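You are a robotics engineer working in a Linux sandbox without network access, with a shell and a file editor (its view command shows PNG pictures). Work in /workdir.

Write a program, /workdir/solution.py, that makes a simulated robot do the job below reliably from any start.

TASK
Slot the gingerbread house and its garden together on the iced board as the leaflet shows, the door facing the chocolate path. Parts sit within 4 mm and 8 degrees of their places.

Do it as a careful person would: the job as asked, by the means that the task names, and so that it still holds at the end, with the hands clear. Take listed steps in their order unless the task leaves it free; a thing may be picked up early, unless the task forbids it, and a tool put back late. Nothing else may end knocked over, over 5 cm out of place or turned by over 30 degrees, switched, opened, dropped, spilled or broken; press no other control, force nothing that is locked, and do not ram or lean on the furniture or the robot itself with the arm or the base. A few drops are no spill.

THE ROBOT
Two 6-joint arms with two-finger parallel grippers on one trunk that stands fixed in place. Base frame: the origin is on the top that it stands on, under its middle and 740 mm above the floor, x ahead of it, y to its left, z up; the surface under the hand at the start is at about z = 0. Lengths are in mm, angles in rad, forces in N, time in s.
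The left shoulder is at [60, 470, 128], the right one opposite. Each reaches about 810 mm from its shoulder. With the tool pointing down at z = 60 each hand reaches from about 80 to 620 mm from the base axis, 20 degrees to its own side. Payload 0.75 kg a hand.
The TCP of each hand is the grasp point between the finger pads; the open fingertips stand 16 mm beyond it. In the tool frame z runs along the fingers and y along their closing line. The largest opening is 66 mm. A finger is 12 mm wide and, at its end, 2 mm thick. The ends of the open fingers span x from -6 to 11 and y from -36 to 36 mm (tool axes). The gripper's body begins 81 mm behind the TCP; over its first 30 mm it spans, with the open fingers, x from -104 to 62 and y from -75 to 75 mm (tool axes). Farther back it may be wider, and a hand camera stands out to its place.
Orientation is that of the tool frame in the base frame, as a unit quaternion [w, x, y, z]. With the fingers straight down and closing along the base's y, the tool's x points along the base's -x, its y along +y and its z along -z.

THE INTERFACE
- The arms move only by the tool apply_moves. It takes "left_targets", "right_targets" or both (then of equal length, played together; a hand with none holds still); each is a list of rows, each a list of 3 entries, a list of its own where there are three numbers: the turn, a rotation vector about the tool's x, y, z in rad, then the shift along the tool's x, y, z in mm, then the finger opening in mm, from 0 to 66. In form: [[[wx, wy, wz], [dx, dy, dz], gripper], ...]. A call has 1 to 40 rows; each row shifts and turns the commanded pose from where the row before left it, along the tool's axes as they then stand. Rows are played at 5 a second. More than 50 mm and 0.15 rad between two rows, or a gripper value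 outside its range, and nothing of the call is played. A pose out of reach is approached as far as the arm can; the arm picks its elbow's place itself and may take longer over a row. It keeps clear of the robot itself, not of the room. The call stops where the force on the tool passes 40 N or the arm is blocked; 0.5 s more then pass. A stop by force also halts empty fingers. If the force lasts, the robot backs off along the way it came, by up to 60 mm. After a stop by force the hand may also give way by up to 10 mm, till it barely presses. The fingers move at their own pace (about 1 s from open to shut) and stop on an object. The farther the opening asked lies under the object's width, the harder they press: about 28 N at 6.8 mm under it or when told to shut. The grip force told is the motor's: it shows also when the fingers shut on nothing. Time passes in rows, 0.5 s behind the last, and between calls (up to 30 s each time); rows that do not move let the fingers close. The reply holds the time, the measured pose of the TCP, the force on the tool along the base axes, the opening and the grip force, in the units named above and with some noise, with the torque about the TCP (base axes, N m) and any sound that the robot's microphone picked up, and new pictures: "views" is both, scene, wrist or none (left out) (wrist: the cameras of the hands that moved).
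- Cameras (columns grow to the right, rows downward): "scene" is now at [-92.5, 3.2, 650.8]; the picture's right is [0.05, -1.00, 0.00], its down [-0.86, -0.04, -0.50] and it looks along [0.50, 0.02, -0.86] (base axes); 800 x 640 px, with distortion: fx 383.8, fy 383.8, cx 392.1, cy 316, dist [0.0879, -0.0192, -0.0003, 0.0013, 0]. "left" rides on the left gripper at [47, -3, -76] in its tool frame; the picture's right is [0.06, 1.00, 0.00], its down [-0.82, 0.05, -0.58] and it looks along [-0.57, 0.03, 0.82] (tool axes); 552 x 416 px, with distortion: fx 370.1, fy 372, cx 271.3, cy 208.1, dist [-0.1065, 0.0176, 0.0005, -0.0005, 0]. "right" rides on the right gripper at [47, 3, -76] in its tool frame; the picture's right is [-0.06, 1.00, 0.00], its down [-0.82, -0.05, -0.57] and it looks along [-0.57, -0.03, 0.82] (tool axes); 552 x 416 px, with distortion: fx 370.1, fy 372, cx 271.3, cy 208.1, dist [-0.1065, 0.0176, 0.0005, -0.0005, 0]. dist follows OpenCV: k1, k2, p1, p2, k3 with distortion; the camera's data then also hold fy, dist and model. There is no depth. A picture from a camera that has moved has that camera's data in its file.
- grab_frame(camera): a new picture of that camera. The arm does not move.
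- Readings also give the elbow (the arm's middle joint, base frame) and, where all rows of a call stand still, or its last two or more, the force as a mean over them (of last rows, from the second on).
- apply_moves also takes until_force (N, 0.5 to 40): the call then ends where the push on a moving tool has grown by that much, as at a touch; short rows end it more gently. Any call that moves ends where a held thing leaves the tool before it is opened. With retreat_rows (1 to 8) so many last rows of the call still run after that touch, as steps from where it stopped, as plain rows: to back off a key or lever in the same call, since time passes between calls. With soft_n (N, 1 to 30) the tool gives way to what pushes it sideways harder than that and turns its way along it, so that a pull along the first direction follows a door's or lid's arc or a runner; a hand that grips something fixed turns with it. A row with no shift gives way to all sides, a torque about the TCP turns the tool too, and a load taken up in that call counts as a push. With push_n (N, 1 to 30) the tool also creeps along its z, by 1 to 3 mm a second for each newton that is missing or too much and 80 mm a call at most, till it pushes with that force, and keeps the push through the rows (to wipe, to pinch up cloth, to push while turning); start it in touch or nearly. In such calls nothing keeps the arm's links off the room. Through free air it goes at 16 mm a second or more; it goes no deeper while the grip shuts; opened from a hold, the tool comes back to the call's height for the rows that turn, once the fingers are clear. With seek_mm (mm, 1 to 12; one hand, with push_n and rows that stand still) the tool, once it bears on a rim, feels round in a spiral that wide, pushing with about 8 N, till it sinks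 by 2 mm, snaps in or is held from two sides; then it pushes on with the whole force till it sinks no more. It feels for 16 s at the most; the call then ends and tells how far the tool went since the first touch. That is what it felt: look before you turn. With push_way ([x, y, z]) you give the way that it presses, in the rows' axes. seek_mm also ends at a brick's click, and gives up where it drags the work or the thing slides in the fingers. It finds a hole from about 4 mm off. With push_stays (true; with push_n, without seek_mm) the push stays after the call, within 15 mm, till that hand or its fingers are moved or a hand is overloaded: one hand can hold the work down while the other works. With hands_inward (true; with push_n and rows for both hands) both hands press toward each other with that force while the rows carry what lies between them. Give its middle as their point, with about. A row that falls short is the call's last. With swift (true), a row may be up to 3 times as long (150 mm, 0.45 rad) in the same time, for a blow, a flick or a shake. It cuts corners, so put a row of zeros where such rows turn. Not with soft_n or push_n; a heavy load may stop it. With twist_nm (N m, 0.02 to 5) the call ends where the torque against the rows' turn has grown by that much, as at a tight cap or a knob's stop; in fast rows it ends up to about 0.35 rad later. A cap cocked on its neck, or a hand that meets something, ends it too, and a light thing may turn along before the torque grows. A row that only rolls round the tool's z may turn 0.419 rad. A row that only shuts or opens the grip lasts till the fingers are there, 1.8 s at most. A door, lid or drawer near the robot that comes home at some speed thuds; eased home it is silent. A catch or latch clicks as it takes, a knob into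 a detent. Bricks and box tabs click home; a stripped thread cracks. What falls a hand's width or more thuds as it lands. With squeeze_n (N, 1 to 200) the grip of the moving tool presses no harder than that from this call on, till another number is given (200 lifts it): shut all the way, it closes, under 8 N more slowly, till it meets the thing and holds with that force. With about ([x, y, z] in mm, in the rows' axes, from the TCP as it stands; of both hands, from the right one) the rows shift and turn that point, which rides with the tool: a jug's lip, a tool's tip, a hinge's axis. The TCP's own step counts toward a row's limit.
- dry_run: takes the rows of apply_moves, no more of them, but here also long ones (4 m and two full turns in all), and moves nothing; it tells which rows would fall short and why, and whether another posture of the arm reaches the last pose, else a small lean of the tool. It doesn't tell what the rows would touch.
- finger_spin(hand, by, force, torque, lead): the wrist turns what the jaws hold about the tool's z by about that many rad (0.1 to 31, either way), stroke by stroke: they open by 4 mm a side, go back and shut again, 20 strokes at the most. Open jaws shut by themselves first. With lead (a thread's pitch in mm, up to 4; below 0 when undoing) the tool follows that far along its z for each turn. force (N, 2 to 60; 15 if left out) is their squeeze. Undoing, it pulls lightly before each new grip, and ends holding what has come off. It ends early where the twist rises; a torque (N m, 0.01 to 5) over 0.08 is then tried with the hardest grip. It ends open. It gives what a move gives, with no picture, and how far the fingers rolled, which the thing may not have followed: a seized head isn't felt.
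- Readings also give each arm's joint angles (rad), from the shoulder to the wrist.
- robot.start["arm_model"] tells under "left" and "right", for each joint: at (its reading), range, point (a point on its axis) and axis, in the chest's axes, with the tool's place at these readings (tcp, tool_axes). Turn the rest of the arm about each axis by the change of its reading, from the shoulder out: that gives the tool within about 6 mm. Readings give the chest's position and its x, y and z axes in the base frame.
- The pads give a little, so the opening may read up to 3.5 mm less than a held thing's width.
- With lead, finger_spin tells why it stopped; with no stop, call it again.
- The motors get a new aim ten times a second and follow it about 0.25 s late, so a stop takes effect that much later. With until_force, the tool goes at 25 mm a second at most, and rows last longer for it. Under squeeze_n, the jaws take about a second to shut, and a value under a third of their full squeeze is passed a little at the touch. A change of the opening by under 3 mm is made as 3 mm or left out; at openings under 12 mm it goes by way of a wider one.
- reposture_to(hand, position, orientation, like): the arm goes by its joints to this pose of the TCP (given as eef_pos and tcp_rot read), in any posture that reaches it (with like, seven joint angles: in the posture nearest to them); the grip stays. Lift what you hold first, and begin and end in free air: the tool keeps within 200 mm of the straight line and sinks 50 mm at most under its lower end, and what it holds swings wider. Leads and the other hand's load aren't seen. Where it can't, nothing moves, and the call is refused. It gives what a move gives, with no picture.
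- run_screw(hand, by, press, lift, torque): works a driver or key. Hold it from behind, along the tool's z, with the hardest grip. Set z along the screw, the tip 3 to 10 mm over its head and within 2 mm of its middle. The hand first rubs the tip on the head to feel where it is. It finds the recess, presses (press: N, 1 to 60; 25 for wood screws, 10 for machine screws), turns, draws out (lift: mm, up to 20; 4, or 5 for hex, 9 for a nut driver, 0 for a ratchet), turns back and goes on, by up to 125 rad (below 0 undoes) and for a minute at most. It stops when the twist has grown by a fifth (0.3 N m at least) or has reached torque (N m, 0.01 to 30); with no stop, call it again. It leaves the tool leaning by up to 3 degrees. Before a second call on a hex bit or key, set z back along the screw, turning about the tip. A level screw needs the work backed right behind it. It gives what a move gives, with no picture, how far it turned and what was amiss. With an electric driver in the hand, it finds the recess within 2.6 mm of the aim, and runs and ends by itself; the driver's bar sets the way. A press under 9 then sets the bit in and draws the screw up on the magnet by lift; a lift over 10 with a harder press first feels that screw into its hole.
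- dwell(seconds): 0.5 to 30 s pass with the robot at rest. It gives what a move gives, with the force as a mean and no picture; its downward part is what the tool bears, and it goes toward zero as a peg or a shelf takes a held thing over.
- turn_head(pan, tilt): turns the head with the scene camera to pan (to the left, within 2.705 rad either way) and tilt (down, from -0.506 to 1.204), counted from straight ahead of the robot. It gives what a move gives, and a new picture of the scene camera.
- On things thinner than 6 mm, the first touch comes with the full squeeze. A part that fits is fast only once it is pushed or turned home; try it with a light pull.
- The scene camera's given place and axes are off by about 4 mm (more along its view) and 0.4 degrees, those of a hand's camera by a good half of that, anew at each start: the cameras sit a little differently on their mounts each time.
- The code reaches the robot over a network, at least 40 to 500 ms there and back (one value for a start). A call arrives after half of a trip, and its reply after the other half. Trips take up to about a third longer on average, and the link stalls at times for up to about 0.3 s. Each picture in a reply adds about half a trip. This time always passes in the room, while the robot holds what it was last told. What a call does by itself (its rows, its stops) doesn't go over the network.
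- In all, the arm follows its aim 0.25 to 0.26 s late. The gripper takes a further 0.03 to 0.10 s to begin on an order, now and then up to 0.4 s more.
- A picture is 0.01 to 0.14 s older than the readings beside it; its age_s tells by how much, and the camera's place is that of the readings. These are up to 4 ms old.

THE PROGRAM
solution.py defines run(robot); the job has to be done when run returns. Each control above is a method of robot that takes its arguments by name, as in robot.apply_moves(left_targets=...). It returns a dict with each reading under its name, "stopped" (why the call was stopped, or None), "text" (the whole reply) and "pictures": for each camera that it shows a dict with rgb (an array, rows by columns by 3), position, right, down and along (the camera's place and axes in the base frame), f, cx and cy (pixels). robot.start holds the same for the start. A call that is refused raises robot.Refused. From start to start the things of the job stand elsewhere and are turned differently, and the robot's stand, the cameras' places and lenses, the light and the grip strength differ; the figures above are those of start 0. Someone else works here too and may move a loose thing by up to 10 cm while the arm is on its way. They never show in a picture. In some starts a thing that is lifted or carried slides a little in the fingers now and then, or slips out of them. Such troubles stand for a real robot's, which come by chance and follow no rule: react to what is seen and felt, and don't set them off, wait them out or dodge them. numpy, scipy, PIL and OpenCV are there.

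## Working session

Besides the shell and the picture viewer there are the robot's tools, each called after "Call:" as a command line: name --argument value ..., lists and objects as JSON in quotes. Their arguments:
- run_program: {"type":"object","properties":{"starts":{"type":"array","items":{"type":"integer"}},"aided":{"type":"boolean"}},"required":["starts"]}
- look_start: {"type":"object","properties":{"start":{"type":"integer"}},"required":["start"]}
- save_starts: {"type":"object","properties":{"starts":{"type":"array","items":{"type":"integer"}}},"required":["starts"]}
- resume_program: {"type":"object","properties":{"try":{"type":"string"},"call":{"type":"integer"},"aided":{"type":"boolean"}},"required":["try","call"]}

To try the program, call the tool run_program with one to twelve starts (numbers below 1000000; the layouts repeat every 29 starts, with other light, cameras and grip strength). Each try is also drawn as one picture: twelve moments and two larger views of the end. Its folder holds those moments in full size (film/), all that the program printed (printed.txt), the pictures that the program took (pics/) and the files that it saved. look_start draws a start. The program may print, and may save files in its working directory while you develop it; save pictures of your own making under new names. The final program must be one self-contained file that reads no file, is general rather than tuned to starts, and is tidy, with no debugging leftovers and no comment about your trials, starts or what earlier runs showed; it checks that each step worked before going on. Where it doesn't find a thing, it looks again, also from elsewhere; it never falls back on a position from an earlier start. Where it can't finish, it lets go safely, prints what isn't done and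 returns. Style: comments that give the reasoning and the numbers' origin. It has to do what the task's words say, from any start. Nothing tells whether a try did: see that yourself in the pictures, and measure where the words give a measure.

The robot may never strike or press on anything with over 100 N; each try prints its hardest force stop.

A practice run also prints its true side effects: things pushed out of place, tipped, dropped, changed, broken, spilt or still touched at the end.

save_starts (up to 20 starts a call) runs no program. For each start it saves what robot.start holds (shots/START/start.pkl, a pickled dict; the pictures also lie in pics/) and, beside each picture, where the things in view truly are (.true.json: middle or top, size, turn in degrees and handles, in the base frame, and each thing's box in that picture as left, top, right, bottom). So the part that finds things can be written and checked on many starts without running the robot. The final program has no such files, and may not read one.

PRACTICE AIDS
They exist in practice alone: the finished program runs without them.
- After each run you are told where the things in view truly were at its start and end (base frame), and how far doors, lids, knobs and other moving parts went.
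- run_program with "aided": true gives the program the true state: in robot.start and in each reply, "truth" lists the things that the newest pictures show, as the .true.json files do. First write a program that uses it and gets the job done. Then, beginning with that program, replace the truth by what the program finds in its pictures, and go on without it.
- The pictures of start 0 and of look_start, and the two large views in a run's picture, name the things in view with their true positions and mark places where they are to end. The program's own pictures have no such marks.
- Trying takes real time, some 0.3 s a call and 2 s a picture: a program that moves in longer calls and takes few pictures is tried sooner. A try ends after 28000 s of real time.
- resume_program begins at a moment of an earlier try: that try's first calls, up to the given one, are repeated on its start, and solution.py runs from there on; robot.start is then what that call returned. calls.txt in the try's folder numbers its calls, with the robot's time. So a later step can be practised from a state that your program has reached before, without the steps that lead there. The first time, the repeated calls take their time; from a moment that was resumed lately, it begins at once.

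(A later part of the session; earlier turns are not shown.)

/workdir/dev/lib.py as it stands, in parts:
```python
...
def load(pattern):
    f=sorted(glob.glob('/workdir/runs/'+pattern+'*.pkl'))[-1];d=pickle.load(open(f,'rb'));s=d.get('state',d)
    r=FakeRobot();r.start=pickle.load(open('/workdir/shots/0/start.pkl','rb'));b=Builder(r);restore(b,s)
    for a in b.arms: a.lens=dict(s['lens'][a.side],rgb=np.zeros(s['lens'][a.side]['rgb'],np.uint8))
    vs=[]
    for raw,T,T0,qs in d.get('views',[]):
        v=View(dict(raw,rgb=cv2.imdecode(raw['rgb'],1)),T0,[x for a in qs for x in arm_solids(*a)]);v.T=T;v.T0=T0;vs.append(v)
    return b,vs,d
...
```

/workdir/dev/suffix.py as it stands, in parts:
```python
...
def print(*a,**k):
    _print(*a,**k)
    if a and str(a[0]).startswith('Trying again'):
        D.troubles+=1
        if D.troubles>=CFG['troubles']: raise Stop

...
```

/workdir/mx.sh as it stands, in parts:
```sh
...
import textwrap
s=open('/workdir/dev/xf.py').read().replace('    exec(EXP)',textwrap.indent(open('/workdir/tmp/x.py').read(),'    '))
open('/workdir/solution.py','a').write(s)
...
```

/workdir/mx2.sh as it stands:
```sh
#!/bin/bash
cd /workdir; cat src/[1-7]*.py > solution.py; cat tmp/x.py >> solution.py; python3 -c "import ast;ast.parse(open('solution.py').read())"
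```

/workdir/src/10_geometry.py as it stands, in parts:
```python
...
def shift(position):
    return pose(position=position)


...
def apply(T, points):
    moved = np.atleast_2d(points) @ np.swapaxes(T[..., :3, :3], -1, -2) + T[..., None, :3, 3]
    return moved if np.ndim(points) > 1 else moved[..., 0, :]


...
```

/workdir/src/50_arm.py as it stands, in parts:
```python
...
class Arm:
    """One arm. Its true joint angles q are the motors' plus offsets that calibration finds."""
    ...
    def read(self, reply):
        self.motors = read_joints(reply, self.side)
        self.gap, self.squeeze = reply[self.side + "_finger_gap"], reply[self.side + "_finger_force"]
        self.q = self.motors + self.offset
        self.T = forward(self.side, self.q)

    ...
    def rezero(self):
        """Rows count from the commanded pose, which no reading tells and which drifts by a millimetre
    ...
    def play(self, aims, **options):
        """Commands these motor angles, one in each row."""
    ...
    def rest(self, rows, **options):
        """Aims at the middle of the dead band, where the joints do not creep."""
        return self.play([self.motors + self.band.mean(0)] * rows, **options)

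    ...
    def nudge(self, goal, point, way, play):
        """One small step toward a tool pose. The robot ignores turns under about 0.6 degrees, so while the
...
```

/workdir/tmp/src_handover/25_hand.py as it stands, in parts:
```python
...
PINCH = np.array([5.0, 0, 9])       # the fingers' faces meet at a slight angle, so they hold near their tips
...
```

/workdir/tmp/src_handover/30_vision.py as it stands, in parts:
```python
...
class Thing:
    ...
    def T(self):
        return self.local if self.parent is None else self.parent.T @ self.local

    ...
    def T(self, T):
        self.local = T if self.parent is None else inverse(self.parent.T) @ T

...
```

```bash
cd /workdir && cat > tmp/x.py <<'E'
import pickle
np.set_printoptions(suppress=True,precision=1,linewidth=200)
def run(robot):
    robot.start['pictures']=pickle.load(open('/workdir/shots/0/start.pkl','rb'))['pictures']
    arms=[];a=Arm(robot,'left',arms);arms.append(a);a.opening=0.
    T0=a.T.copy();y=T0[:3,1]*np.sign(T0[0,1]);print('across',y)
    _c=a.call;ims=[]
    def call(c,**k):
        if c.__name__=='apply_moves': k['views']='wrist'
        r=_c(c,**k);d=apply(a.T,PINCH)-apply(T0,PINCH)
        t=r.get('truth');t=t['things'] if isinstance(t,dict) else t or []
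        print('%.1f along %.1f up %.1f'%(d@y,d@T0[:3,0],d[2]),a.gap,a.squeeze,r['left_ft_force'],[l for l in r['text'].split('\n') if 'heard' in l],[(x['centre'],x['tilt'],x['yaw']) for x in t if 'snow' in x['name']])
        if r['pictures']: ims.append(r['pictures']['left']['rgb'][:300,150:400])
        if 'heard' in r['text']: raise KeyError
        return r
    a.call=call
    try:
        a.rezero();a.rest(1)
        def to(s,u,n=2):
            for _ in range(n): a.nudge(shift(s*y+u*Z)@T0,PINCH,Z,1.5)
        for s in np.arange(1,9): to(s,0,1)
        to(5,3);to(5,8);to(5,15)
    except KeyError: pass
    cv2.imwrite('/workdir/tmp/m.png',cv2.resize(np.hstack(ims[:1]+ims[2::3]),None,fx=1.6,fy=1.6)[...,::-1])
E
./mx2.sh
```

```text
(no output)
```

Call:
resume_program --try "058_start7" --call 986 --aided true

```text
start 7: the program crashed; ended at 1758 s after 16 calls; force stops 0; side effects: gb snowman is still touched; picture: runs/062_start7/film.png
truly, at the start (base frame, mm): iced house board middle [315.0, -4.0, 13.0], turned -1.0 degrees; gingerbread side wall middle [313.0, 364.0, 54.0], turned -98.0 degrees; door gable middle [363.0, 357.0, 67.0], turned -98.0 degrees; gingerbread roof panel middle [265.0, -325.0, 32.0], turned 0.0 degrees; biscuit tree middle [397.0, 232.0, 56.0], turned -98.0 degrees; biscuit fence middle [415.0, -197.0, 33.0], turned -90.0 degrees; lollipop middle [310.0, -169.0, 45.0], turned -90.0 degrees; gingerbread side wall middle [264.0, 370.0, 54.0], turned -98.0 degrees; window gable middle [412.0, 351.0, 67.0], turned -98.0 degrees; gingerbread roof panel middle [385.0, -325.0, 32.0], turned 0.0 degrees; biscuit tree middle [347.0, 238.0, 56.0], turned -98.0 degrees; biscuit fence middle [365.0, -197.0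, 33.0], turned -90.0 degrees; lollipop middle [268.0, -135.0, 11.0], turned -119.0 degrees; gingerbread chimney middle [483.0, -150.0, 19.0], turned 9.0 degrees; gingerbread man middle [297.0, 245.0, 54.0], turned -98.0 degrees; biscuit snowman middle [248.0, 251.0, 54.0], turned -98.0 degrees
truly, at the end (base frame, mm): iced house board middle [315.0, -4.0, 13.0], turned -1.0 degrees; gingerbread side wall middle [270.0, 31.0, 60.0], turned -91.0 degrees; door gable middle [314.0, -8.0, 85.0], turned 180.0 degrees; gingerbread roof panel middle [268.0, 31.0, 127.0], turned 179.0 degrees; biscuit tree middle [432.0, 54.0, 62.0], turned -1.0 degrees; biscuit fence middle [414.0, -229.0, 33.0], turned -92.0 degrees; lollipop middle [311.0, -202.0, 45.0], turned -92.0 degrees; gingerbread side wall middle [360.0, 31.0, 60.0], turned 89.0 degrees; window gable middle [315.0, 71.0, 85.0], turned -1.0 degrees; gingerbread roof panel middle [361.0, 31.0, 127.0], turned -1.0 degrees; biscuit tree middle [200.0, 57.0, 62.0], turned 179.0 degrees; biscuit fence middle [364.0, -229.0, 33.0], turned -92.0 degrees; lollipop middle [275.0, -136.0, 5.0], turned -106.0 degrees; gingerbread chimney middle [315.0, 31.0, 165.0], turned 179.0 degrees; gingerbread man middle [300.0, 244.0, 54.0], turned -97.0 degrees; biscuit snowman middle [256.0, 250.0, 68.0], turned -99.0 degrees
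across [ 1.  -0.2  0. ]
-0.1 along -0.0 up -0.0 7.8 11.1 [0.6, -1.0, -0.8] [] [([250.0, 251.0, 54.0], 3, -99.0)]
-0.2 along -0.3 up -0.0 7.8 10.7 [2.5, -2.4, 0.3] [] [([250.0, 250.0, 54.0], 3, -99.0)]
-0.2 along -0.2 up -0.0 7.8 10.7 [-5.5, 5.8, -0.1] [] [([250.0, 250.0, 54.0], 3, -99.0)]
1.4 along -1.1 up 0.6 7.8 11.3 [-6.6, 6.4, -0.6] [] [([251.0, 249.0, 55.0], 3, -98.0)]
2.1 along -0.1 up 0.8 7.8 11.3 [-6.0, 4.3, -0.2] [] [([252.0, 250.0, 55.0], 4, -98.0)]
2.8 along 0.1 up 0.5 7.8 10.9 [-7.6, 5.8, 1.6] [] [([252.0, 250.0, 54.0], 4, -97.0)]
4.2 along -1.4 up 0.3 8.2 11.8 [-5.2, 5.5, 0.9] [] [([253.0, 249.0, 54.0], 5, -99.0)]
4.5 along -1.4 up -0.1 8.2 12.0 [-7.7, 7.2, 0.4] [] [([253.0, 249.0, 54.0], 6, -98.0)]
6.0 along -1.0 up -0.4 8.3 12.8 [-7.9, 5.9, -0.3] [] [([254.0, 249.0, 54.0], 7, -98.0)]
6.8 along -0.6 up -0.3 8.3 12.7 [-6.6, 4.4, 0.6] [] [([254.0, 249.0, 54.0], 7, -98.0)]
4.4 along -0.5 up 2.8 8.0 11.5 [0.3, 0.9, -7.0] [] [([253.0, 249.0, 57.0], 5, -98.0)]
4.6 along -0.0 up 3.0 8.0 11.4 [-2.3, -2.0, -1.4] [] [([254.0, 249.0, 57.0], 5, -98.0)]
4.3 along 1.1 up 7.2 8.0 11.4 [-1.4, 1.1, -6.7] [] [([254.0, 250.0, 61.0], 4, -99.0)]
4.9 along 1.7 up 9.1 8.0 11.5 [-5.1, 2.5, -4.7] [] [([254.0, 250.0, 63.0], 4, -99.0)]
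6.5 along 2.7 up 16.3 7.8 11.0 [-0.9, -1.2, -6.7] [] [([257.0, 249.0, 70.0], 1, -99.0)]
5.4 along 2.6 up 14.6 7.7 10.5 [3.6, -4.4, 1.8] [] [([256.0, 250.0, 68.0], 1, -99.0)]
Traceback (most recent call last):
  File "solution.py", line 1878, in run
    cv2.imwrite('/workdir/tmp/m.png',cv2.resize(np.hstack(ims[:1]+ims[2::3]),None,fx=1.6,fy=1.6)[...,::-1])
                                                ~~~~~~~~~^^^^^^^^^^^^^^^^^^^
ValueError: need at least one array to concatenate
```

View /workdir/tmp/m.png

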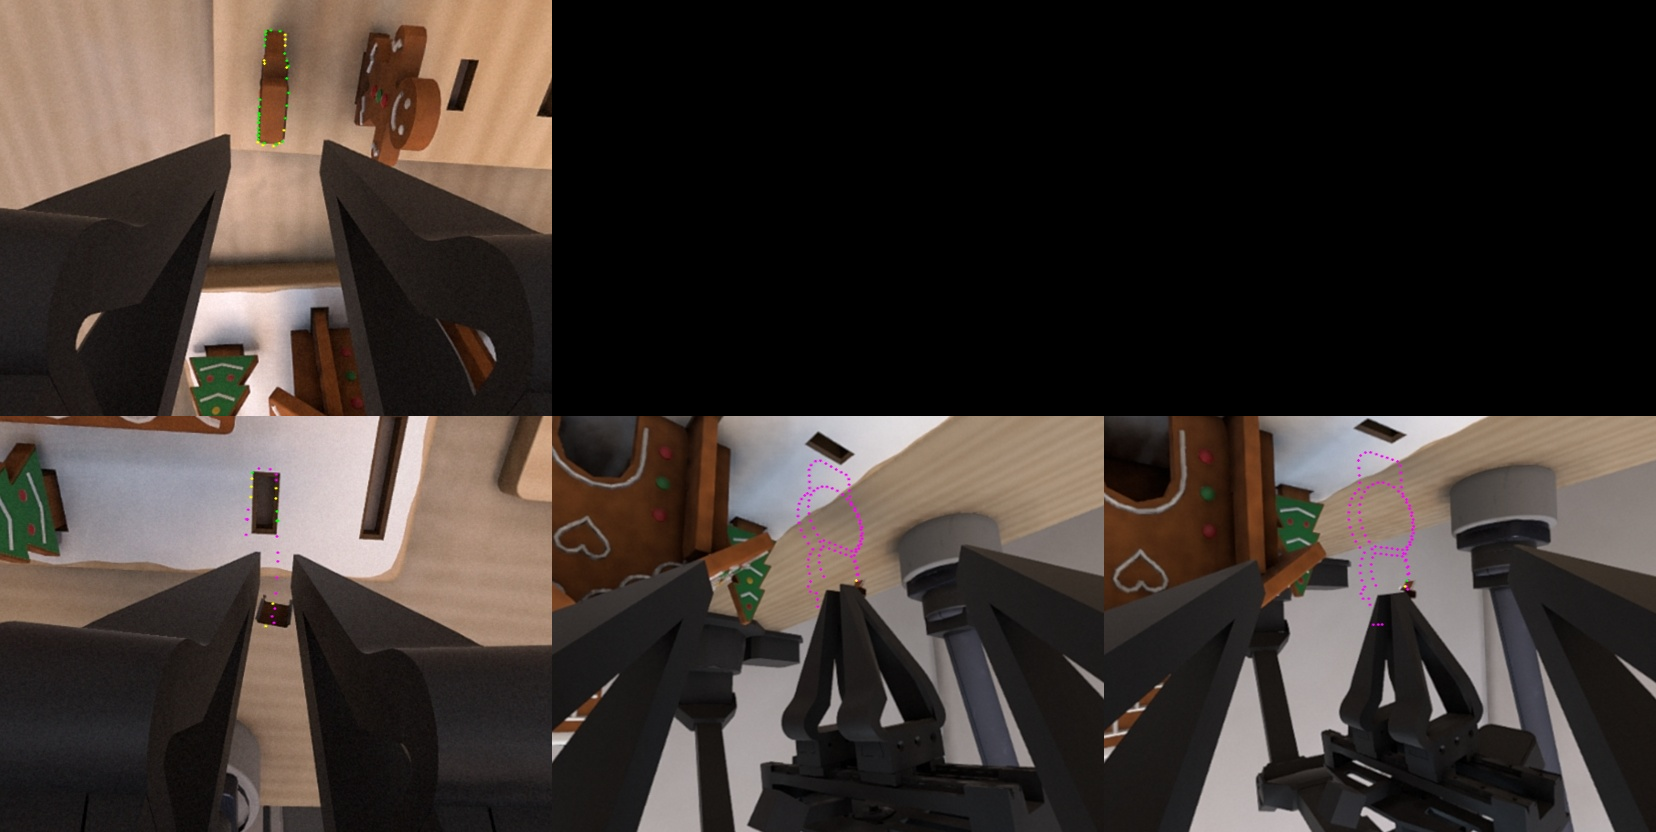

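```bash
cd /workdir && cat > tmp/x.py <<'E'
import pickle
np.set_printoptions(suppress=True,precision=1,linewidth=200)
def run(robot):
    robot.start['pictures']=pickle.load(open('/workdir/shots/0/start.pkl','rb'))['pictures']
    arms=[];a=Arm(robot,'left',arms);arms.append(a);a.opening=0.
    T0=a.T.copy();y=T0[:3,1]*np.sign(T0[0,1])
    _c=a.call
    def where(): d=apply(a.T,PINCH)-apply(T0,PINCH);return '(%.1f %.1f %.1f)'%(d@y,d@T0[:3,0],d[2])
    def call(control,**k):
        r=_c(control,**k)
        if 'heard' in r['text']: print('CRASH',where(),a.gap);raise KeyError
        return r
    a.call=call
    def fing(o,sq=200):
        a.opening=float(o);t=a.play([a.aim],squeeze_n=sq)['t'];g=a.gap;a.call(robot.dwell,seconds=.5);return '%.1f>%.1f/%.1f'%(g,a.gap,a.squeeze)
    def to(s,u,n=2):
        for _ in range(n): a.nudge(shift(s*y+u*Z)@T0,PINCH,Z,1.5)
    try:
        fing(20,7.9);a.rezero();to(-4,-4,4);print(where());a.rest(1)
        print('pre',[(fing(w),fing(10.5))[1] for w in (20,24,21,25,18)],where())
        for o in (7,6.5,6,5.5,5):
            print(o,[(fing(16),fing(10.5),fing(o))[2] for _ in range(2)],[(fing(20),fing(o))[1] for _ in range(2)],where())
        for o,u in ((6,-4),(4.5,-4),(6,0),(5.2,0),(4.5,0)):
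            fing(16);to(0,u,3);fing(10.5);print('wiggle',o,u,fing(o),end=' ')
            for s in (-1.5,-3,-4.5,-6,-8,-6,-4,-2,0,2): to(s,u,1);to(s,u+2,1);print('%.1f/%.0f'%(a.gap,a.squeeze),end=' ')
            to(0,u);print()
    except KeyError: pass
E
./mx2.sh
```

```text
(no output)
```

Call:
resume_program --try "058_start7" --call 986

```text
start 7: the program ran to its end; ended at 1783 s after 33 calls; force stops 0; side effects: gb snowman broken; bit~0/0 is still touched; picture: runs/063_start7/film.png
truly, at the start (base frame, mm): iced house board middle [315.0, -4.0, 13.0], turned -1.0 degrees; gingerbread side wall middle [313.0, 364.0, 54.0], turned -98.0 degrees; door gable middle [363.0, 357.0, 67.0], turned -98.0 degrees; gingerbread roof panel middle [265.0, -325.0, 32.0], turned 0.0 degrees; biscuit tree middle [397.0, 232.0, 56.0], turned -98.0 degrees; biscuit fence middle [415.0, -197.0, 33.0], turned -90.0 degrees; lollipop middle [310.0, -169.0, 45.0], turned -90.0 degrees; gingerbread side wall middle [264.0, 370.0, 54.0], turned -98.0 degrees; window gable middle [412.0, 351.0, 67.0], turned -98.0 degrees; gingerbread roof panel middle [385.0, -325.0, 32.0], turned 0.0 degrees; biscuit tree middle [347.0, 238.0, 56.0], turned -98.0 degrees; biscuit fence middle [365.0, -197.0, 33.0], turned -90.0 degrees; lollipop middle [268.0, -135.0, 11.0], turned -119.0 degrees; gingerbread chimney middle [483.0, -150.0, 19.0], turned 9.0 degrees; gingerbread man middle [297.0, 245.0, 54.0], turned -98.0 degrees; biscuit snowman middle [248.0, 251.0, 54.0], turned -98.0 degrees
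truly, at the end (base frame, mm): iced house board middle [315.0, -4.0, 13.0], turned -1.0 degrees; gingerbread side wall middle [270.0, 31.0, 60.0], turned -91.0 degrees; door gable middle [314.0, -8.0, 85.0], turned 180.0 degrees; gingerbread roof panel middle [268.0, 31.0, 127.0], turned 179.0 degrees; biscuit tree middle [432.0, 54.0, 62.0], turned -1.0 degrees; biscuit fence middle [414.0, -229.0, 33.0], turned -92.0 degrees; lollipop middle [311.0, -202.0, 45.0], turned -92.0 degrees; gingerbread side wall middle [360.0, 31.0, 60.0], turned 89.0 degrees; window gable middle [315.0, 71.0, 85.0], turned -1.0 degrees; gingerbread roof panel middle [361.0, 31.0, 127.0], turned -1.0 degrees; biscuit tree middle [200.0, 57.0, 62.0], turned 179.0 degrees; biscuit fence middle [364.0, -229.0, 33.0], turned -92.0 degrees; lollipop middle [275.0, -136.0, 5.0], turned -106.0 degrees; gingerbread chimney middle [315.0, 31.0, 165.0], turned 179.0 degrees; gingerbread man middle [297.0, 245.0, 54.0], turned -98.0 degrees; biscuit snowman middle [-14655.0, 14044.0, -60694.0], turned -100.0 degrees
(-4.2 -0.3 -4.2)
pre ['10.9>10.9/0.0', '10.9>10.9/0.1', '10.9>10.9/0.0', '10.9>10.9/0.1', '10.9>10.9/0.2'] (-3.9 -0.8 -3.2)
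CRASH (-4.0 -0.2 -2.6) 9.1
```

```bash
cd /workdir && ./py - <<'E'
s=open('/workdir/tmp/x.py').read()
i=s.index("        print('pre'");j=s.index('    except KeyError')
s=s[:i]+'''        def shut(pre,sq):
            fing(16,7.9);fing(pre);g=a.gap;a.opening=0.;a.play([a.aim],squeeze_n=sq);a.call(robot.dwell,seconds=1);return '%.1f: %.1f/%.1f'%(g,a.gap,a.squeeze)
        for sq in (2,4):
            for pre in (9,9.5,10,10.5,11,11.5):
                fing(16,7.9);to(-4,-4,2);print(sq,pre,[shut(pre,sq) for _ in range(2)],where())
        for pre,sq,u in ((10.5,4,-4),(10.5,4,-2),(10.5,4,0),(9.5,7.9,-4),(9.5,7.9,-2),(9.5,7.9,0)):
            fing(16,7.9);to(0,u,3);print('wiggle',u,shut(pre,sq),end=' ')
            for s in (-1.5,-3,-4.5,-6,-8,-6,-4,-2,0,2): to(s,u,1);to(s,u+2,1);print('%.1f/%.0f'%(a.gap,a.squeeze),end=' ')
            to(0,u);print()
'''+s[j:]
open('/workdir/tmp/x.py','w').write(s)
E
./mx2.sh
```

```text
(no output)
```

Call:
resume_program --try "058_start7" --call 986

```text
start 7: the program ran to its end; ended at 1826 s after 65 calls; force stops 0; side effects: gb snowman broken; bit~0/0 is still touched; bit~0/5 is still touched; picture: runs/064_start7/film.png
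truly, at the start (base frame, mm): iced house board middle [315.0, -4.0, 13.0], turned -1.0 degrees; gingerbread side wall middle [313.0, 364.0, 54.0], turned -98.0 degrees; door gable middle [363.0, 357.0, 67.0], turned -98.0 degrees; gingerbread roof panel middle [265.0, -325.0, 32.0], turned 0.0 degrees; biscuit tree middle [397.0, 232.0, 56.0], turned -98.0 degrees; biscuit fence middle [415.0, -197.0, 33.0], turned -90.0 degrees; lollipop middle [310.0, -169.0, 45.0], turned -90.0 degrees; gingerbread side wall middle [264.0, 370.0, 54.0], turned -98.0 degrees; window gable middle [412.0, 351.0, 67.0], turned -98.0 degrees; gingerbread roof panel middle [385.0, -325.0, 32.0], turned 0.0 degrees; biscuit tree middle [347.0, 238.0, 56.0], turned -98.0 degrees; biscuit fence middle [365.0, -197.0, 33.0], turned -90.0 degrees; lollipop middle [268.0, -135.0, 11.0], turned -119.0 degrees; gingerbread chimney middle [483.0, -150.0, 19.0], turned 9.0 degrees; gingerbread man middle [297.0, 245.0, 54.0], turned -98.0 degrees; biscuit snowman middle [248.0, 251.0, 54.0], turned -98.0 degrees
truly, at the end (base frame, mm): iced house board middle [315.0, -4.0, 13.0], turned -1.0 degrees; gingerbread side wall middle [270.0, 31.0, 60.0], turned -91.0 degrees; door gable middle [314.0, -8.0, 85.0], turned 180.0 degrees; gingerbread roof panel middle [268.0, 31.0, 127.0], turned 179.0 degrees; biscuit tree middle [432.0, 54.0, 62.0], turned -1.0 degrees; biscuit fence middle [414.0, -229.0, 33.0], turned -92.0 degrees; lollipop middle [311.0, -202.0, 45.0], turned -92.0 degrees; gingerbread side wall middle [360.0, 31.0, 60.0], turned 89.0 degrees; window gable middle [315.0, 71.0, 85.0], turned -1.0 degrees; gingerbread roof panel middle [361.0, 31.0, 127.0], turned -1.0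 degrees; biscuit tree middle [200.0, 57.0, 62.0], turned 179.0 degrees; biscuit fence middle [364.0, -229.0, 33.0], turned -92.0 degrees; lollipop middle [275.0, -136.0, 5.0], turned -106.0 degrees; gingerbread chimney middle [315.0, 31.0, 165.0], turned 179.0 degrees; gingerbread man middle [297.0, 245.0, 54.0], turned -98.0 degrees; biscuit snowman middle [-14656.0, 14044.0, -60694.0], turned -100.0 degrees
(-4.2 -0.3 -4.2)
2 9 ['9.8: 7.7/13.4', '9.3: 7.7/16.2'] (-5.2 0.7 -4.2)
2 9.5 ['9.1: 7.7/16.9', '9.1: 7.7/17.7'] (-3.4 -1.6 -5.7)
2 10 ['9.1: 7.7/17.7', '9.1: 7.7/17.7'] (-5.2 1.1 -2.1)
CRASH (-4.6 -1.7 -4.8) 7.8
```

```bash
cd /workdir && ./py - <<'E'
s=open('/workdir/tmp/x.py').read()
i=s.index("        def shut");j=s.index('    except KeyError')
s=s[:i]+'''        to(-4,30,5)
        def f(o,sq): fing(o,sq);return '%.1f'%a.gap
        O=(12,11,10.5,10,9.5,9,8,7,6,5,3)
        for w,sw,sq in ((20,200,200),(16,200,200),(16,7.9,200),(16,200,7.9),(20,7.9,7.9),(20,20,20)):
            print(w,sw,sq,*['%s:%s>%s'%(o,f(w,sw),f(o,sq)) for o in O])
        for sq in (200,7.9):
            for st in (3,3.2,4):
                print('step',sq,st,*['%s:%s>%s'%(o,(f(20,200),f(o+st,200))[1],f(o,sq)) for o in (8,7.5,7,6.5,6)])
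'''+s[j:]
open('/workdir/tmp/x.py','w').write(s)
E
./mx2.sh
```

```text
(no output)
```

Call:
resume_program --try "058_start7" --call 986

```text
start 7: the program ran to its end; ended at 2366 s after 457 calls; force stops 0; side effects: none; picture: runs/065_start7/film.png
truly, at the start (base frame, mm): iced house board middle [315.0, -4.0, 13.0], turned -1.0 degrees; gingerbread side wall middle [313.0, 364.0, 54.0], turned -98.0 degrees; door gable middle [363.0, 357.0, 67.0], turned -98.0 degrees; gingerbread roof panel middle [265.0, -325.0, 32.0], turned 0.0 degrees; biscuit tree middle [397.0, 232.0, 56.0], turned -98.0 degrees; biscuit fence middle [415.0, -197.0, 33.0], turned -90.0 degrees; lollipop middle [310.0, -169.0, 45.0], turned -90.0 degrees; gingerbread side wall middle [264.0, 370.0, 54.0], turned -98.0 degrees; window gable middle [412.0, 351.0, 67.0], turned -98.0 degrees; gingerbread roof panel middle [385.0, -325.0, 32.0], turned 0.0 degrees; biscuit tree middle [347.0, 238.0, 56.0], turned -98.0 degrees; biscuit fence middle [365.0, -197.0, 33.0], turned -90.0 degrees; lollipop middle [268.0, -135.0, 11.0], turned -119.0 degrees; gingerbread chimney middle [483.0, -150.0, 19.0], turned 9.0 degrees; gingerbread man middle [297.0, 245.0, 54.0], turned -98.0 degrees; biscuit snowman middle [248.0, 251.0, 54.0], turned -98.0 degrees
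truly, at the end (base frame, mm): iced house board middle [315.0, -4.0, 13.0], turned -1.0 degrees; gingerbread side wall middle [270.0, 31.0, 60.0], turned -91.0 degrees; door gable middle [314.0, -8.0, 85.0], turned 180.0 degrees; gingerbread roof panel middle [268.0, 31.0, 127.0], turned 179.0 degrees; biscuit tree middle [432.0, 54.0, 62.0], turned -1.0 degrees; biscuit fence middle [414.0, -229.0, 33.0], turned -92.0 degrees; lollipop middle [311.0, -202.0, 45.0], turned -92.0 degrees; gingerbread side wall middle [360.0, 31.0, 60.0], turned 89.0 degrees; window gable middle [315.0, 71.0, 85.0], turned -1.0 degrees; gingerbread roof panel middle [361.0, 31.0, 127.0], turned -1.0 degrees; biscuit tree middle [200.0, 57.0, 62.0], turned 179.0 degrees; biscuit fence middle [364.0, -229.0, 33.0], turned -92.0 degrees; lollipop middle [275.0, -136.0, 5.0], turned -106.0 degrees; gingerbread chimney middle [315.0, 31.0, 165.0], turned 179.0 degrees; gingerbread man middle [297.0, 245.0, 54.0], turned -98.0 degrees; biscuit snowman middle [248.0, 251.0, 54.0], turned -99.0 degrees
(-4.2 -0.3 -4.2)
20 200 200 12:19.8>11.8 11:19.8>10.9 10.5:19.8>10.9 10:19.8>9.8 9.5:19.8>9.4 9:19.5>9.0 8:20.0>8.2 7:20.2>6.1 6:20.2>6.2 5:20.3>4.5 3:19.5>3.0
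16 200 200 12:16.2>12.2 11:16.2>11.0 10.5:16.2>10.1 10:16.2>10.1 9.5:16.2>10.1 9:16.2>8.2 8:16.2>8.3 7:16.3>6.6 6:15.7>5.1 5:16.2>4.5 3:15.5>3.0
16 7.9 200 12:16.0>12.0 11:16.0>11.0 10.5:16.0>11.0 10:16.0>9.9 9.5:16.0>9.9 9:15.8>9.9 8:15.8>7.8 7:15.8>7.7 6:15.7>5.1 5:16.2>4.5 3:16.3>2.7
16 200 7.9 12:15.7>12.6 11:15.7>15.0 10.5:16.2>10.2 10:16.2>10.2 9.5:16.2>10.6 9:15.7>9.1 8:16.2>8.2 7:16.2>5.6 6:15.7>6.7 5:15.8>4.0 3:16.0>1.9
20 7.9 7.9 12:20.0>11.0 11:20.0>11.0 10.5:20.0>11.0 10:20.0>14.1 9.5:20.0>11.0 9:20.0>11.0 8:20.0>7.8 7:19.8>5.8 6:19.8>5.6 5:19.5>5.1 3:20.2>1.9
20 20 20 12:20.0>11.5 11:19.5>11.0 10.5:20.2>10.6 10:19.5>10.2 9.5:20.3>9.0 9:20.0>8.0 8:20.0>8.0 7:20.0>6.7 6:19.7>7.4 5:20.3>5.8 3:19.7>4.6
step 200 3 8:10.7>7.4 7.5:10.2>7.7 7:9.1>6.2 6.5:10.2>6.4 6:9.0>5.8
step 200 3.2 8:10.9>7.7 7.5:10.6>7.2 7:10.2>6.4 6.5:8.6>7.4 6:9.0>5.8
step 200 4 8:11.8>7.7 7.5:11.5>7.0 7:11.0>6.2 6.5:10.2>6.6 6:9.1>5.4
step 7.9 3 8:11.4>6.7 7.5:10.9>7.0 7:9.9>6.1 6.5:9.9>6.2 6:8.3>6.7
step 7.9 3.2 8:11.7>7.4 7.5:10.4>9.1 7:10.2>7.0 6.5:9.9>5.8 6:9.4>5.9
step 7.9 4 8:11.8>7.8 7.5:11.8>7.7 7:10.6>6.2 6.5:10.2>7.0 6:10.1>6.4
```

```bash
cd /workdir && for s in 0 3 7 14; do echo == $s; grep -h "shut \|TAKE" runs/058_start$s/printed.txt | sed 's/  */ /g' | awk '/TAKE/{n=$1;p=$6} /shut/{printf "%s %s %s(%d) %s>%s; ",$1,substr($5,1,1),p,$1-n,$7,$9}'; echo; done
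```

```text
== 0
93 r lollipop(22) 8.0/0>5.6/10; 166 r lollipop(39) 8.0/0>5.6/9; 225 l wall(24) 10.4/0>7.4/6; 299 l wall(20) 10.4/0>7.2/7; 375 l window(22) 10.4/0>7.6/8; 455 l door(32) 9.6/0>7.2/11; 526 r roof(22) 22.4/0>18.8/6; 599 l roof(32) 22.4/0>18.8/6; 671 r roof(23) 21.6/0>18.8/6; 745 r chimney(23) 39.8/0>36.4/5; 808 l tree(24) 10.4/0>7.6/8; 894 l tree(20) 9.4/0>7.6/13; 966 r tree(30) 10.4/0>7.6/8; 1041 l man(30) 9.4/0>6.8/12; 1105 l snowman(21) 9.6/0>7.6/12; 1172 l lollipop(21) 31.6/0>28.0/6; 1243 r lollipop(30) 32.0/0>28.4/5; 1308 r fence(24) 9.6/0>7.2/12; 1393 l fence(31) 9.4/0>7.2/12; 1469 r fence(25) 10.4/0>7.6/8; 
== 3
124 l wall(27) 10.4/0>7.4/8; 190 l wall(19) 10.4/0>7.0/9; 279 l door(24) 10.4/0>7.4/9; 354 l window(22) 10.4/0>7.4/9; 461 r roof(55) 21.5/0>18.9/7; 529 l roof(28) 21.8/0>18.9/6; 618 r roof(38) 21.8/0>18.9/7; 690 r chimney(24) 39.6/0>36.3/5; 758 l tree(24) 10.4/0>7.8/9; 818 l tree(19) 10.4/0>7.8/10; 883 l snowman(22) 9.6/0>7.8/15; 947 l man(26) 10.4/0>7.0/8; 1017 r man(32) 10.4/0>7.0/8; 1085 r lollipop(26) 32.2/0>28.5/5; 1163 r lollipop(29) 10.7/0>8.1/9; 1232 r fence(29) 10.4/0>7.4/10; 1294 l fence(23) 10.0/0>7.4/10; 1450 r fence(43) 10.0/0>7.4/11; 1525 l fence(35) 10.4/0>7.4/9; 1828 l fence(29) 10.4/0>7.4/8; 2134 l fence(21) 9.6/0>7.0/14; 2476 r fence(39) 10.4/0>7.4/10; 2611 r fence(21) 10.0/0>7.4/11; 2675 l fence(24) 10.4/0>7.4/9; 
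== 7
65 r (65) 65.9/0>0.0/0; 199 r lollipop(81) 13.1/0>0.0/17; 273 l wall(28) 10.1/0>7.2/10; 342 l wall(19) 10.2/0>7.2/9; 406 l window(20) 10.2/0>7.4/10; 473 l door(20) 10.4/0>7.4/9; 546 r roof(25) 21.6/0>18.7/6; 615 r roof(19) 21.8/0>18.9/7; 714 r chimney(26) 29.9/0>26.7/6; 768 r chimney(21) 29.6/0>26.7/7; 828 l tree(22) 10.4/0>7.7/10; 905 l tree(28) 10.2/0>7.4/9; 986 l snowman(43) 10.2/0>7.8/10; 
== 14
100 l wall(30) 9.7/0>7.2/10; 170 l wall(20) 10.1/0>7.2/8; 286 l door(29) 9.7/0>7.6/11; 351 l window(19) 10.4/0>7.6/8; 419 r roof(23) 21.6/0>18.7/6; 491 r roof(21) 22.0/0>18.7/7; 593 r chimney(24) 29.9/0>26.6/7; 655 l tree(22) 10.4/0>7.6/7; 755 r tree(30) 10.4/0>7.9/7; 828 l tree(24) 10.4/0>7.6/7; 893 l man(20) 9.7/0>6.8/10; 951 l snowman(20) 10.1/0>7.9/9; 1042 r lollipop(24) 10.4/0>7.9/8; 1116 l lollipop(29) 32.0/0>28.1/7; 1179 r lollipop(23) 10.8/0>7.9/7; 1249 r fence(24) 10.1/0>7.6/8; 1306 l fence(21) 10.1/0>7.6/9; 1382 r fence(22) 10.1/0>7.6/10; 1439 l fence(25) 9.7/0>7.6/11; 
```

```bash
cd /workdir && ./py - <<'E'
s=open('/workdir/tmp/x.py').read()
i=s.index("        to(-4,30,5)");j=s.index('    except KeyError')
s=s[:i]+'''        def f(o,sq=7.9): fing(o,sq);return '%.1f'%a.gap
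        def shut(pre,cap,w=17): f(w);return '%s>%s/%.0f'%(f(pre),f(cap),a.squeeze)
        for cap in (7.5,7,6.5,6,5.5,5):
            f(17);to(-4,-4,3)
            print(cap,*['%s:%s'%(pre,shut(pre,cap,w)) for pre,w in ((cap+3,17),(cap+3,18),(cap+3,19),(cap+6,17),(cap+6,19),(cap+6,21),(17,17),(18,18),(19,19))],where())
'''+s[j:]
open('/workdir/tmp/x.py','w').write(s)
E
./mx2.sh
```

```text
(no output)
```

Call:
resume_program --try "058_start7" --call 986

```text
start 7: the program ran to its end; ended at 1843 s after 77 calls; force stops 0; side effects: gb snowman broken; bit~0/0 is still touched; bit~0/5 is still touched; picture: runs/066_start7/film.png
truly, at the start (base frame, mm): iced house board middle [315.0, -4.0, 13.0], turned -1.0 degrees; gingerbread side wall middle [313.0, 364.0, 54.0], turned -98.0 degrees; door gable middle [363.0, 357.0, 67.0], turned -98.0 degrees; gingerbread roof panel middle [265.0, -325.0, 32.0], turned 0.0 degrees; biscuit tree middle [397.0, 232.0, 56.0], turned -98.0 degrees; biscuit fence middle [415.0, -197.0, 33.0], turned -90.0 degrees; lollipop middle [310.0, -169.0, 45.0], turned -90.0 degrees; gingerbread side wall middle [264.0, 370.0, 54.0], turned -98.0 degrees; window gable middle [412.0, 351.0, 67.0], turned -98.0 degrees; gingerbread roof panel middle [385.0, -325.0, 32.0], turned 0.0 degrees; biscuit tree middle [347.0, 238.0, 56.0], turned -98.0 degrees; biscuit fence middle [365.0, -197.0, 33.0], turned -90.0 degrees; lollipop middle [268.0, -135.0, 11.0], turned -119.0 degrees; gingerbread chimney middle [483.0, -150.0, 19.0], turned 9.0 degrees; gingerbread man middle [297.0, 245.0, 54.0], turned -98.0 degrees; biscuit snowman middle [248.0, 251.0, 54.0], turned -98.0 degrees
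truly, at the end (base frame, mm): iced house board middle [315.0, -4.0, 13.0], turned -1.0 degrees; gingerbread side wall middle [270.0, 31.0, 60.0], turned -91.0 degrees; door gable middle [314.0, -8.0, 85.0], turned 180.0 degrees; gingerbread roof panel middle [268.0, 31.0, 127.0], turned 179.0 degrees; biscuit tree middle [432.0, 54.0, 62.0], turned -1.0 degrees; biscuit fence middle [414.0, -229.0, 33.0], turned -92.0 degrees; lollipop middle [311.0, -202.0, 45.0], turned -92.0 degrees; gingerbread side wall middle [360.0, 31.0, 60.0], turned 89.0 degrees; window gable middle [315.0, 71.0, 85.0], turned -1.0 degrees; gingerbread roof panel middle [361.0, 31.0, 127.0], turned -1.0 degrees; biscuit tree middle [200.0, 57.0, 62.0], turned 179.0 degrees; biscuit fence middle [364.0, -229.0, 33.0], turned -92.0 degrees; lollipop middle [275.0, -136.0, 5.0], turned -106.0 degrees; gingerbread chimney middle [315.0, 31.0, 165.0], turned 179.0 degrees; gingerbread man middle [297.0, 245.0, 54.0], turned -98.0 degrees; biscuit snowman middle [-14656.0, 14044.0, -60694.0], turned -100.0 degrees
(-4.2 -0.3 -4.2)
7.5 10.5:10.9>7.8/7 10.5:11.7>8.0/2 10.5:13.1>7.8/9 13.5:13.8>7.8/8 13.5:12.8>9.3/0 13.5:12.8>7.5/20 17:17.1>7.8/6 18:17.9>8.8/0 19:18.9>10.2/0 (-3.1 -1.3 -1.7)
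CRASH (-5.3 -1.4 -4.9) 7.8
```

```bash
cd /workdir && cat > tmp/x.py <<'E'
import pickle
np.set_printoptions(suppress=True,precision=1,linewidth=200)
def run(robot):
    robot.start['pictures']=pickle.load(open('/workdir/shots/0/start.pkl','rb'))['pictures']
    arms=[];a=Arm(robot,'left',arms);arms.append(a);a.opening=0.
    T0=a.T.copy();y=T0[:3,1]
    _c=a.call;R=np.random.default_rng(1);log=[]
    def where(): d=apply(a.T,PINCH)-apply(T0,PINCH);return '(%.1f %.1f %.1f)'%(d@y,d@T0[:3,0],d[2])
    def call(control,**k):
        r=_c(control,**k)
        if 'heard' in r['text']: print('CRASH',where(),a.gap);raise KeyError
        return r
    a.call=call
    def f(o,sq=7.9,dw=1):
        a.opening=float(o);a.play([a.aim],squeeze_n=sq)
        if dw: a.call(robot.dwell,seconds=dw)
        return a.gap
    def to(s,u,n=2):
        for _ in range(n): a.nudge(shift(s*y+u*Z)@T0,PINCH,Z,1.5)
    try:
        f(17);a.rezero()
        for off in (4,-4,5):
            f(22);to(off,0,3);a.rest(1);print('wedge',off,f(10),f(0),a.squeeze,end=': ')
            for s in np.linspace(off,-off,8): to(s,0,1);print('%.1f/%.0f'%(a.gap,a.squeeze),end=' ')
            print()
        for i in range(140):
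            sq=(2,4,6,7.9)[i%4]
            f(R.uniform(15,19),sq,0)
            if i%8==0: to(0,0,2);a.rest(1)
            p=R.uniform(9.6,12.2);g=f(p,sq);f(0,sq);log.append((sq,g,a.squeeze,a.gap,p))
    except KeyError: print('at',sq,g)
    pickle.dump(log,open('log.pkl','wb'))
    for sq in (2,4,6,7.9): print(sq,*['%.1f:%.0f'%l[1:3] for l in sorted(log) if l[0]==sq])
E
./mx2.sh
```

```text
(no output)
```

Call:
resume_program --try "058_start7" --call 273

```text
start 7: the program ran to its end; ended at 1875 s after 811 calls; force stops 0; side effects: gb wall is still touched; picture: runs/067_start7/film.png
truly, at the start (base frame, mm): iced house board middle [315.0, -4.0, 13.0], turned -1.0 degrees; gingerbread side wall middle [313.0, 364.0, 54.0], turned -98.0 degrees; door gable middle [363.0, 357.0, 67.0], turned -98.0 degrees; gingerbread roof panel middle [265.0, -325.0, 32.0], turned 0.0 degrees; biscuit tree middle [397.0, 232.0, 56.0], turned -98.0 degrees; biscuit fence middle [415.0, -197.0, 33.0], turned -90.0 degrees; lollipop middle [310.0, -169.0, 45.0], turned -90.0 degrees; gingerbread side wall middle [264.0, 370.0, 54.0], turned -98.0 degrees; window gable middle [412.0, 351.0, 67.0], turned -98.0 degrees; gingerbread roof panel middle [385.0, -325.0, 32.0], turned 0.0 degrees; biscuit tree middle [347.0, 238.0, 56.0], turned -98.0 degrees; biscuit fence middle [365.0, -197.0, 33.0], turned -90.0 degrees; lollipop middle [268.0, -135.0, 11.0], turned -119.0 degrees; gingerbread chimney middle [483.0, -150.0, 19.0], turned 9.0 degrees; gingerbread man middle [297.0, 245.0, 54.0], turned -98.0 degrees; biscuit snowman middle [248.0, 251.0, 54.0], turned -98.0 degrees
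truly, at the end (base frame, mm): iced house board middle [315.0, -4.0, 13.0], turned -1.0 degrees; gingerbread side wall middle [314.0, 363.0, 54.0], turned -98.0 degrees; door gable middle [364.0, 357.0, 67.0], turned -98.0 degrees; gingerbread roof panel middle [260.0, -351.0, 32.0], turned -2.0 degrees; biscuit tree middle [398.0, 231.0, 56.0], turned -98.0 degrees; biscuit fence middle [414.0, -229.0, 33.0], turned -92.0 degrees; lollipop middle [311.0, -202.0, 45.0], turned -92.0 degrees; gingerbread side wall middle [265.0, 369.0, 54.0], turned -98.0 degrees; window gable middle [413.0, 350.0, 67.0], turned -98.0 degrees; gingerbread roof panel middle [380.0, -356.0, 32.0], turned -2.0 degrees; biscuit tree middle [348.0, 238.0, 56.0], turned -98.0 degrees; biscuit fence middle [364.0, -229.0, 33.0], turned -92.0 degrees; lollipop middle [275.0, -136.0, 5.0], turned -106.0 degrees; gingerbread chimney middle [483.0, -150.0, 19.0], turned 9.0 degrees; gingerbread man middle [298.0, 244.0, 54.0], turned -98.0 degrees; biscuit snowman middle [249.0, 251.0, 54.0], turned -98.0 degrees
wedge 4 10.2 7.2 9.6: 7.2/10 7.2/9 7.2/10 7.2/9 7.4/10 7.4/10 7.4/10 7.5/11 
wedge -4 10.1 7.7 11.5: 7.7/12 7.4/10 7.2/10 7.2/10 7.2/9 7.2/10 7.2/10 7.2/10 
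wedge 5 10.2 7.4 9.5: 7.4/10 7.2/9 7.2/9 7.2/9 7.4/9 7.4/10 7.4/10 7.8/11 
2 9.6:4 9.8:4 10.1:5 10.2:4 10.2:4 10.2:4 10.2:4 10.2:4 10.2:4 10.2:4 10.2:4 10.4:4 10.4:5 10.6:4 10.6:4 11.0:3 11.2:1 11.2:2 11.2:2 11.2:3 11.2:5 11.4:4 11.4:4 11.4:4 11.4:5 12.2:4 12.2:4 12.2:4 12.2:4 12.3:4 12.3:4 12.3:4 12.5:4 12.8:21 14.1:2
4 9.0:4 9.0:5 9.0:5 9.1:13 9.4:6 9.9:5 10.6:4 10.6:4 10.6:4 10.6:4 10.6:4 10.6:5 10.6:5 10.6:5 10.7:3 10.7:4 10.7:6 10.9:3 10.9:3 11.4:5 11.4:6 11.4:6 11.4:6 11.5:5 11.5:5 11.5:5 11.5:5 11.5:6 11.5:6 11.5:6 11.5:23 11.8:5 11.8:6 12.5:2 13.4:4
6 8.6:8 8.8:8 9.0:7 9.1:7 9.1:12 9.9:8 10.2:6 10.2:6 10.4:5 10.4:6 10.6:7 10.9:9 10.9:9 10.9:9 11.0:9 11.0:9 11.4:8 11.4:8 11.4:8 11.4:8 11.4:8 11.4:9 11.4:9 11.4:9 11.4:9 11.4:9 11.5:8 11.5:8 11.8:8 12.3:9 12.5:7 12.5:8 12.6:11 13.3:8 13.3:8
7.9 9.8:10 10.2:5 10.2:6 10.2:6 10.2:6 10.2:6 10.2:7 10.2:7 10.4:6 10.6:8 10.6:8 10.7:8 10.7:9 10.9:6 10.9:8 11.2:8 11.2:8 11.2:8 11.4:8 11.4:8 11.4:8 11.5:8 11.7:9 11.7:9 12.2:8 12.2:8 12.3:8 12.6:8 12.8:10 13.1:6 13.1:6 13.4:5 13.4:5 14.9:8 15.4:18
```

```bash
cd /workdir && cp tmp/x.py tmp/x_wall.py && ./py - <<'E'
s=open('/workdir/tmp/x.py').read()
i=s.index("        f(17);a.rezero()")
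s=s[:i].replace("y=T0[:3,1]","y=T0[:3,1]*np.sign(T0[0,1])")+'''        f(17);a.rezero()
        for sq,pre in ((4,10.6),(6,10.6),(7.9,10.6),(7.9,9.8)):
          for u in (0,1,-1,-4):
            f(20,sq);to(0,u,3);a.rest(1);print(sq,u,f(pre,sq),f(0,sq),a.squeeze,end=': ')
            for s in (-1.5,-3,-4.5,-6,-4,-2,0): to(s,u,1);to(s,u+2,1);print('%.1f/%.0f'%(a.gap,a.squeeze),end=' ')
            to(0,u);print(where())
    except KeyError: pass
'''
open('/workdir/tmp/x.py','w').write(s)
E
./mx2.sh
```

```text
(no output)
```

Call:
resume_program --try "058_start7" --call 986

```text
start 7: the program ran to its end; ended at 1792 s after 41 calls; force stops 0; side effects: gb snowman broken; bit~0/0 is still touched; picture: runs/068_start7/film.png
truly, at the start (base frame, mm): iced house board middle [315.0, -4.0, 13.0], turned -1.0 degrees; gingerbread side wall middle [313.0, 364.0, 54.0], turned -98.0 degrees; door gable middle [363.0, 357.0, 67.0], turned -98.0 degrees; gingerbread roof panel middle [265.0, -325.0, 32.0], turned 0.0 degrees; biscuit tree middle [397.0, 232.0, 56.0], turned -98.0 degrees; biscuit fence middle [415.0, -197.0, 33.0], turned -90.0 degrees; lollipop middle [310.0, -169.0, 45.0], turned -90.0 degrees; gingerbread side wall middle [264.0, 370.0, 54.0], turned -98.0 degrees; window gable middle [412.0, 351.0, 67.0], turned -98.0 degrees; gingerbread roof panel middle [385.0, -325.0, 32.0], turned 0.0 degrees; biscuit tree middle [347.0, 238.0, 56.0], turned -98.0 degrees; biscuit fence middle [365.0, -197.0, 33.0], turned -90.0 degrees; lollipop middle [268.0, -135.0, 11.0], turned -119.0 degrees; gingerbread chimney middle [483.0, -150.0, 19.0], turned 9.0 degrees; gingerbread man middle [297.0, 245.0, 54.0], turned -98.0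 degrees; biscuit snowman middle [248.0, 251.0, 54.0], turned -98.0 degrees
truly, at the end (base frame, mm): iced house board middle [315.0, -4.0, 13.0], turned -1.0 degrees; gingerbread side wall middle [270.0, 31.0, 60.0], turned -91.0 degrees; door gable middle [314.0, -8.0, 85.0], turned 180.0 degrees; gingerbread roof panel middle [268.0, 31.0, 127.0], turned 179.0 degrees; biscuit tree middle [432.0, 54.0, 62.0], turned -1.0 degrees; biscuit fence middle [414.0, -229.0, 33.0], turned -92.0 degrees; lollipop middle [311.0, -202.0, 45.0], turned -92.0 degrees; gingerbread side wall middle [360.0, 31.0, 60.0], turned 89.0 degrees; window gable middle [315.0, 71.0, 85.0], turned -1.0 degrees; gingerbread roof panel middle [361.0, 31.0, 127.0], turned -1.0 degrees; biscuit tree middle [200.0, 57.0, 62.0], turned 179.0 degrees; biscuit fence middle [364.0, -229.0, 33.0], turned -92.0 degrees; lollipop middle [275.0, -136.0, 5.0], turned -106.0 degrees; gingerbread chimney middle [315.0, 31.0, 165.0], turned 179.0 degrees; gingerbread man middle [298.0, 245.0, 54.0], turned -98.0 degrees; biscuit snowman middle [-14655.0, 14044.0, -60694.0], turned -98.0 degrees
4 0 9.8 7.7 13.6: 7.7/14 7.7/14 7.7/13 7.7/14 7.7/14 7.7/14 7.7/13 (-0.5 -0.6 0.3)
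4 1 10.2 7.8 10.5: CRASH (-2.6 2.2 2.1) 10.1
```

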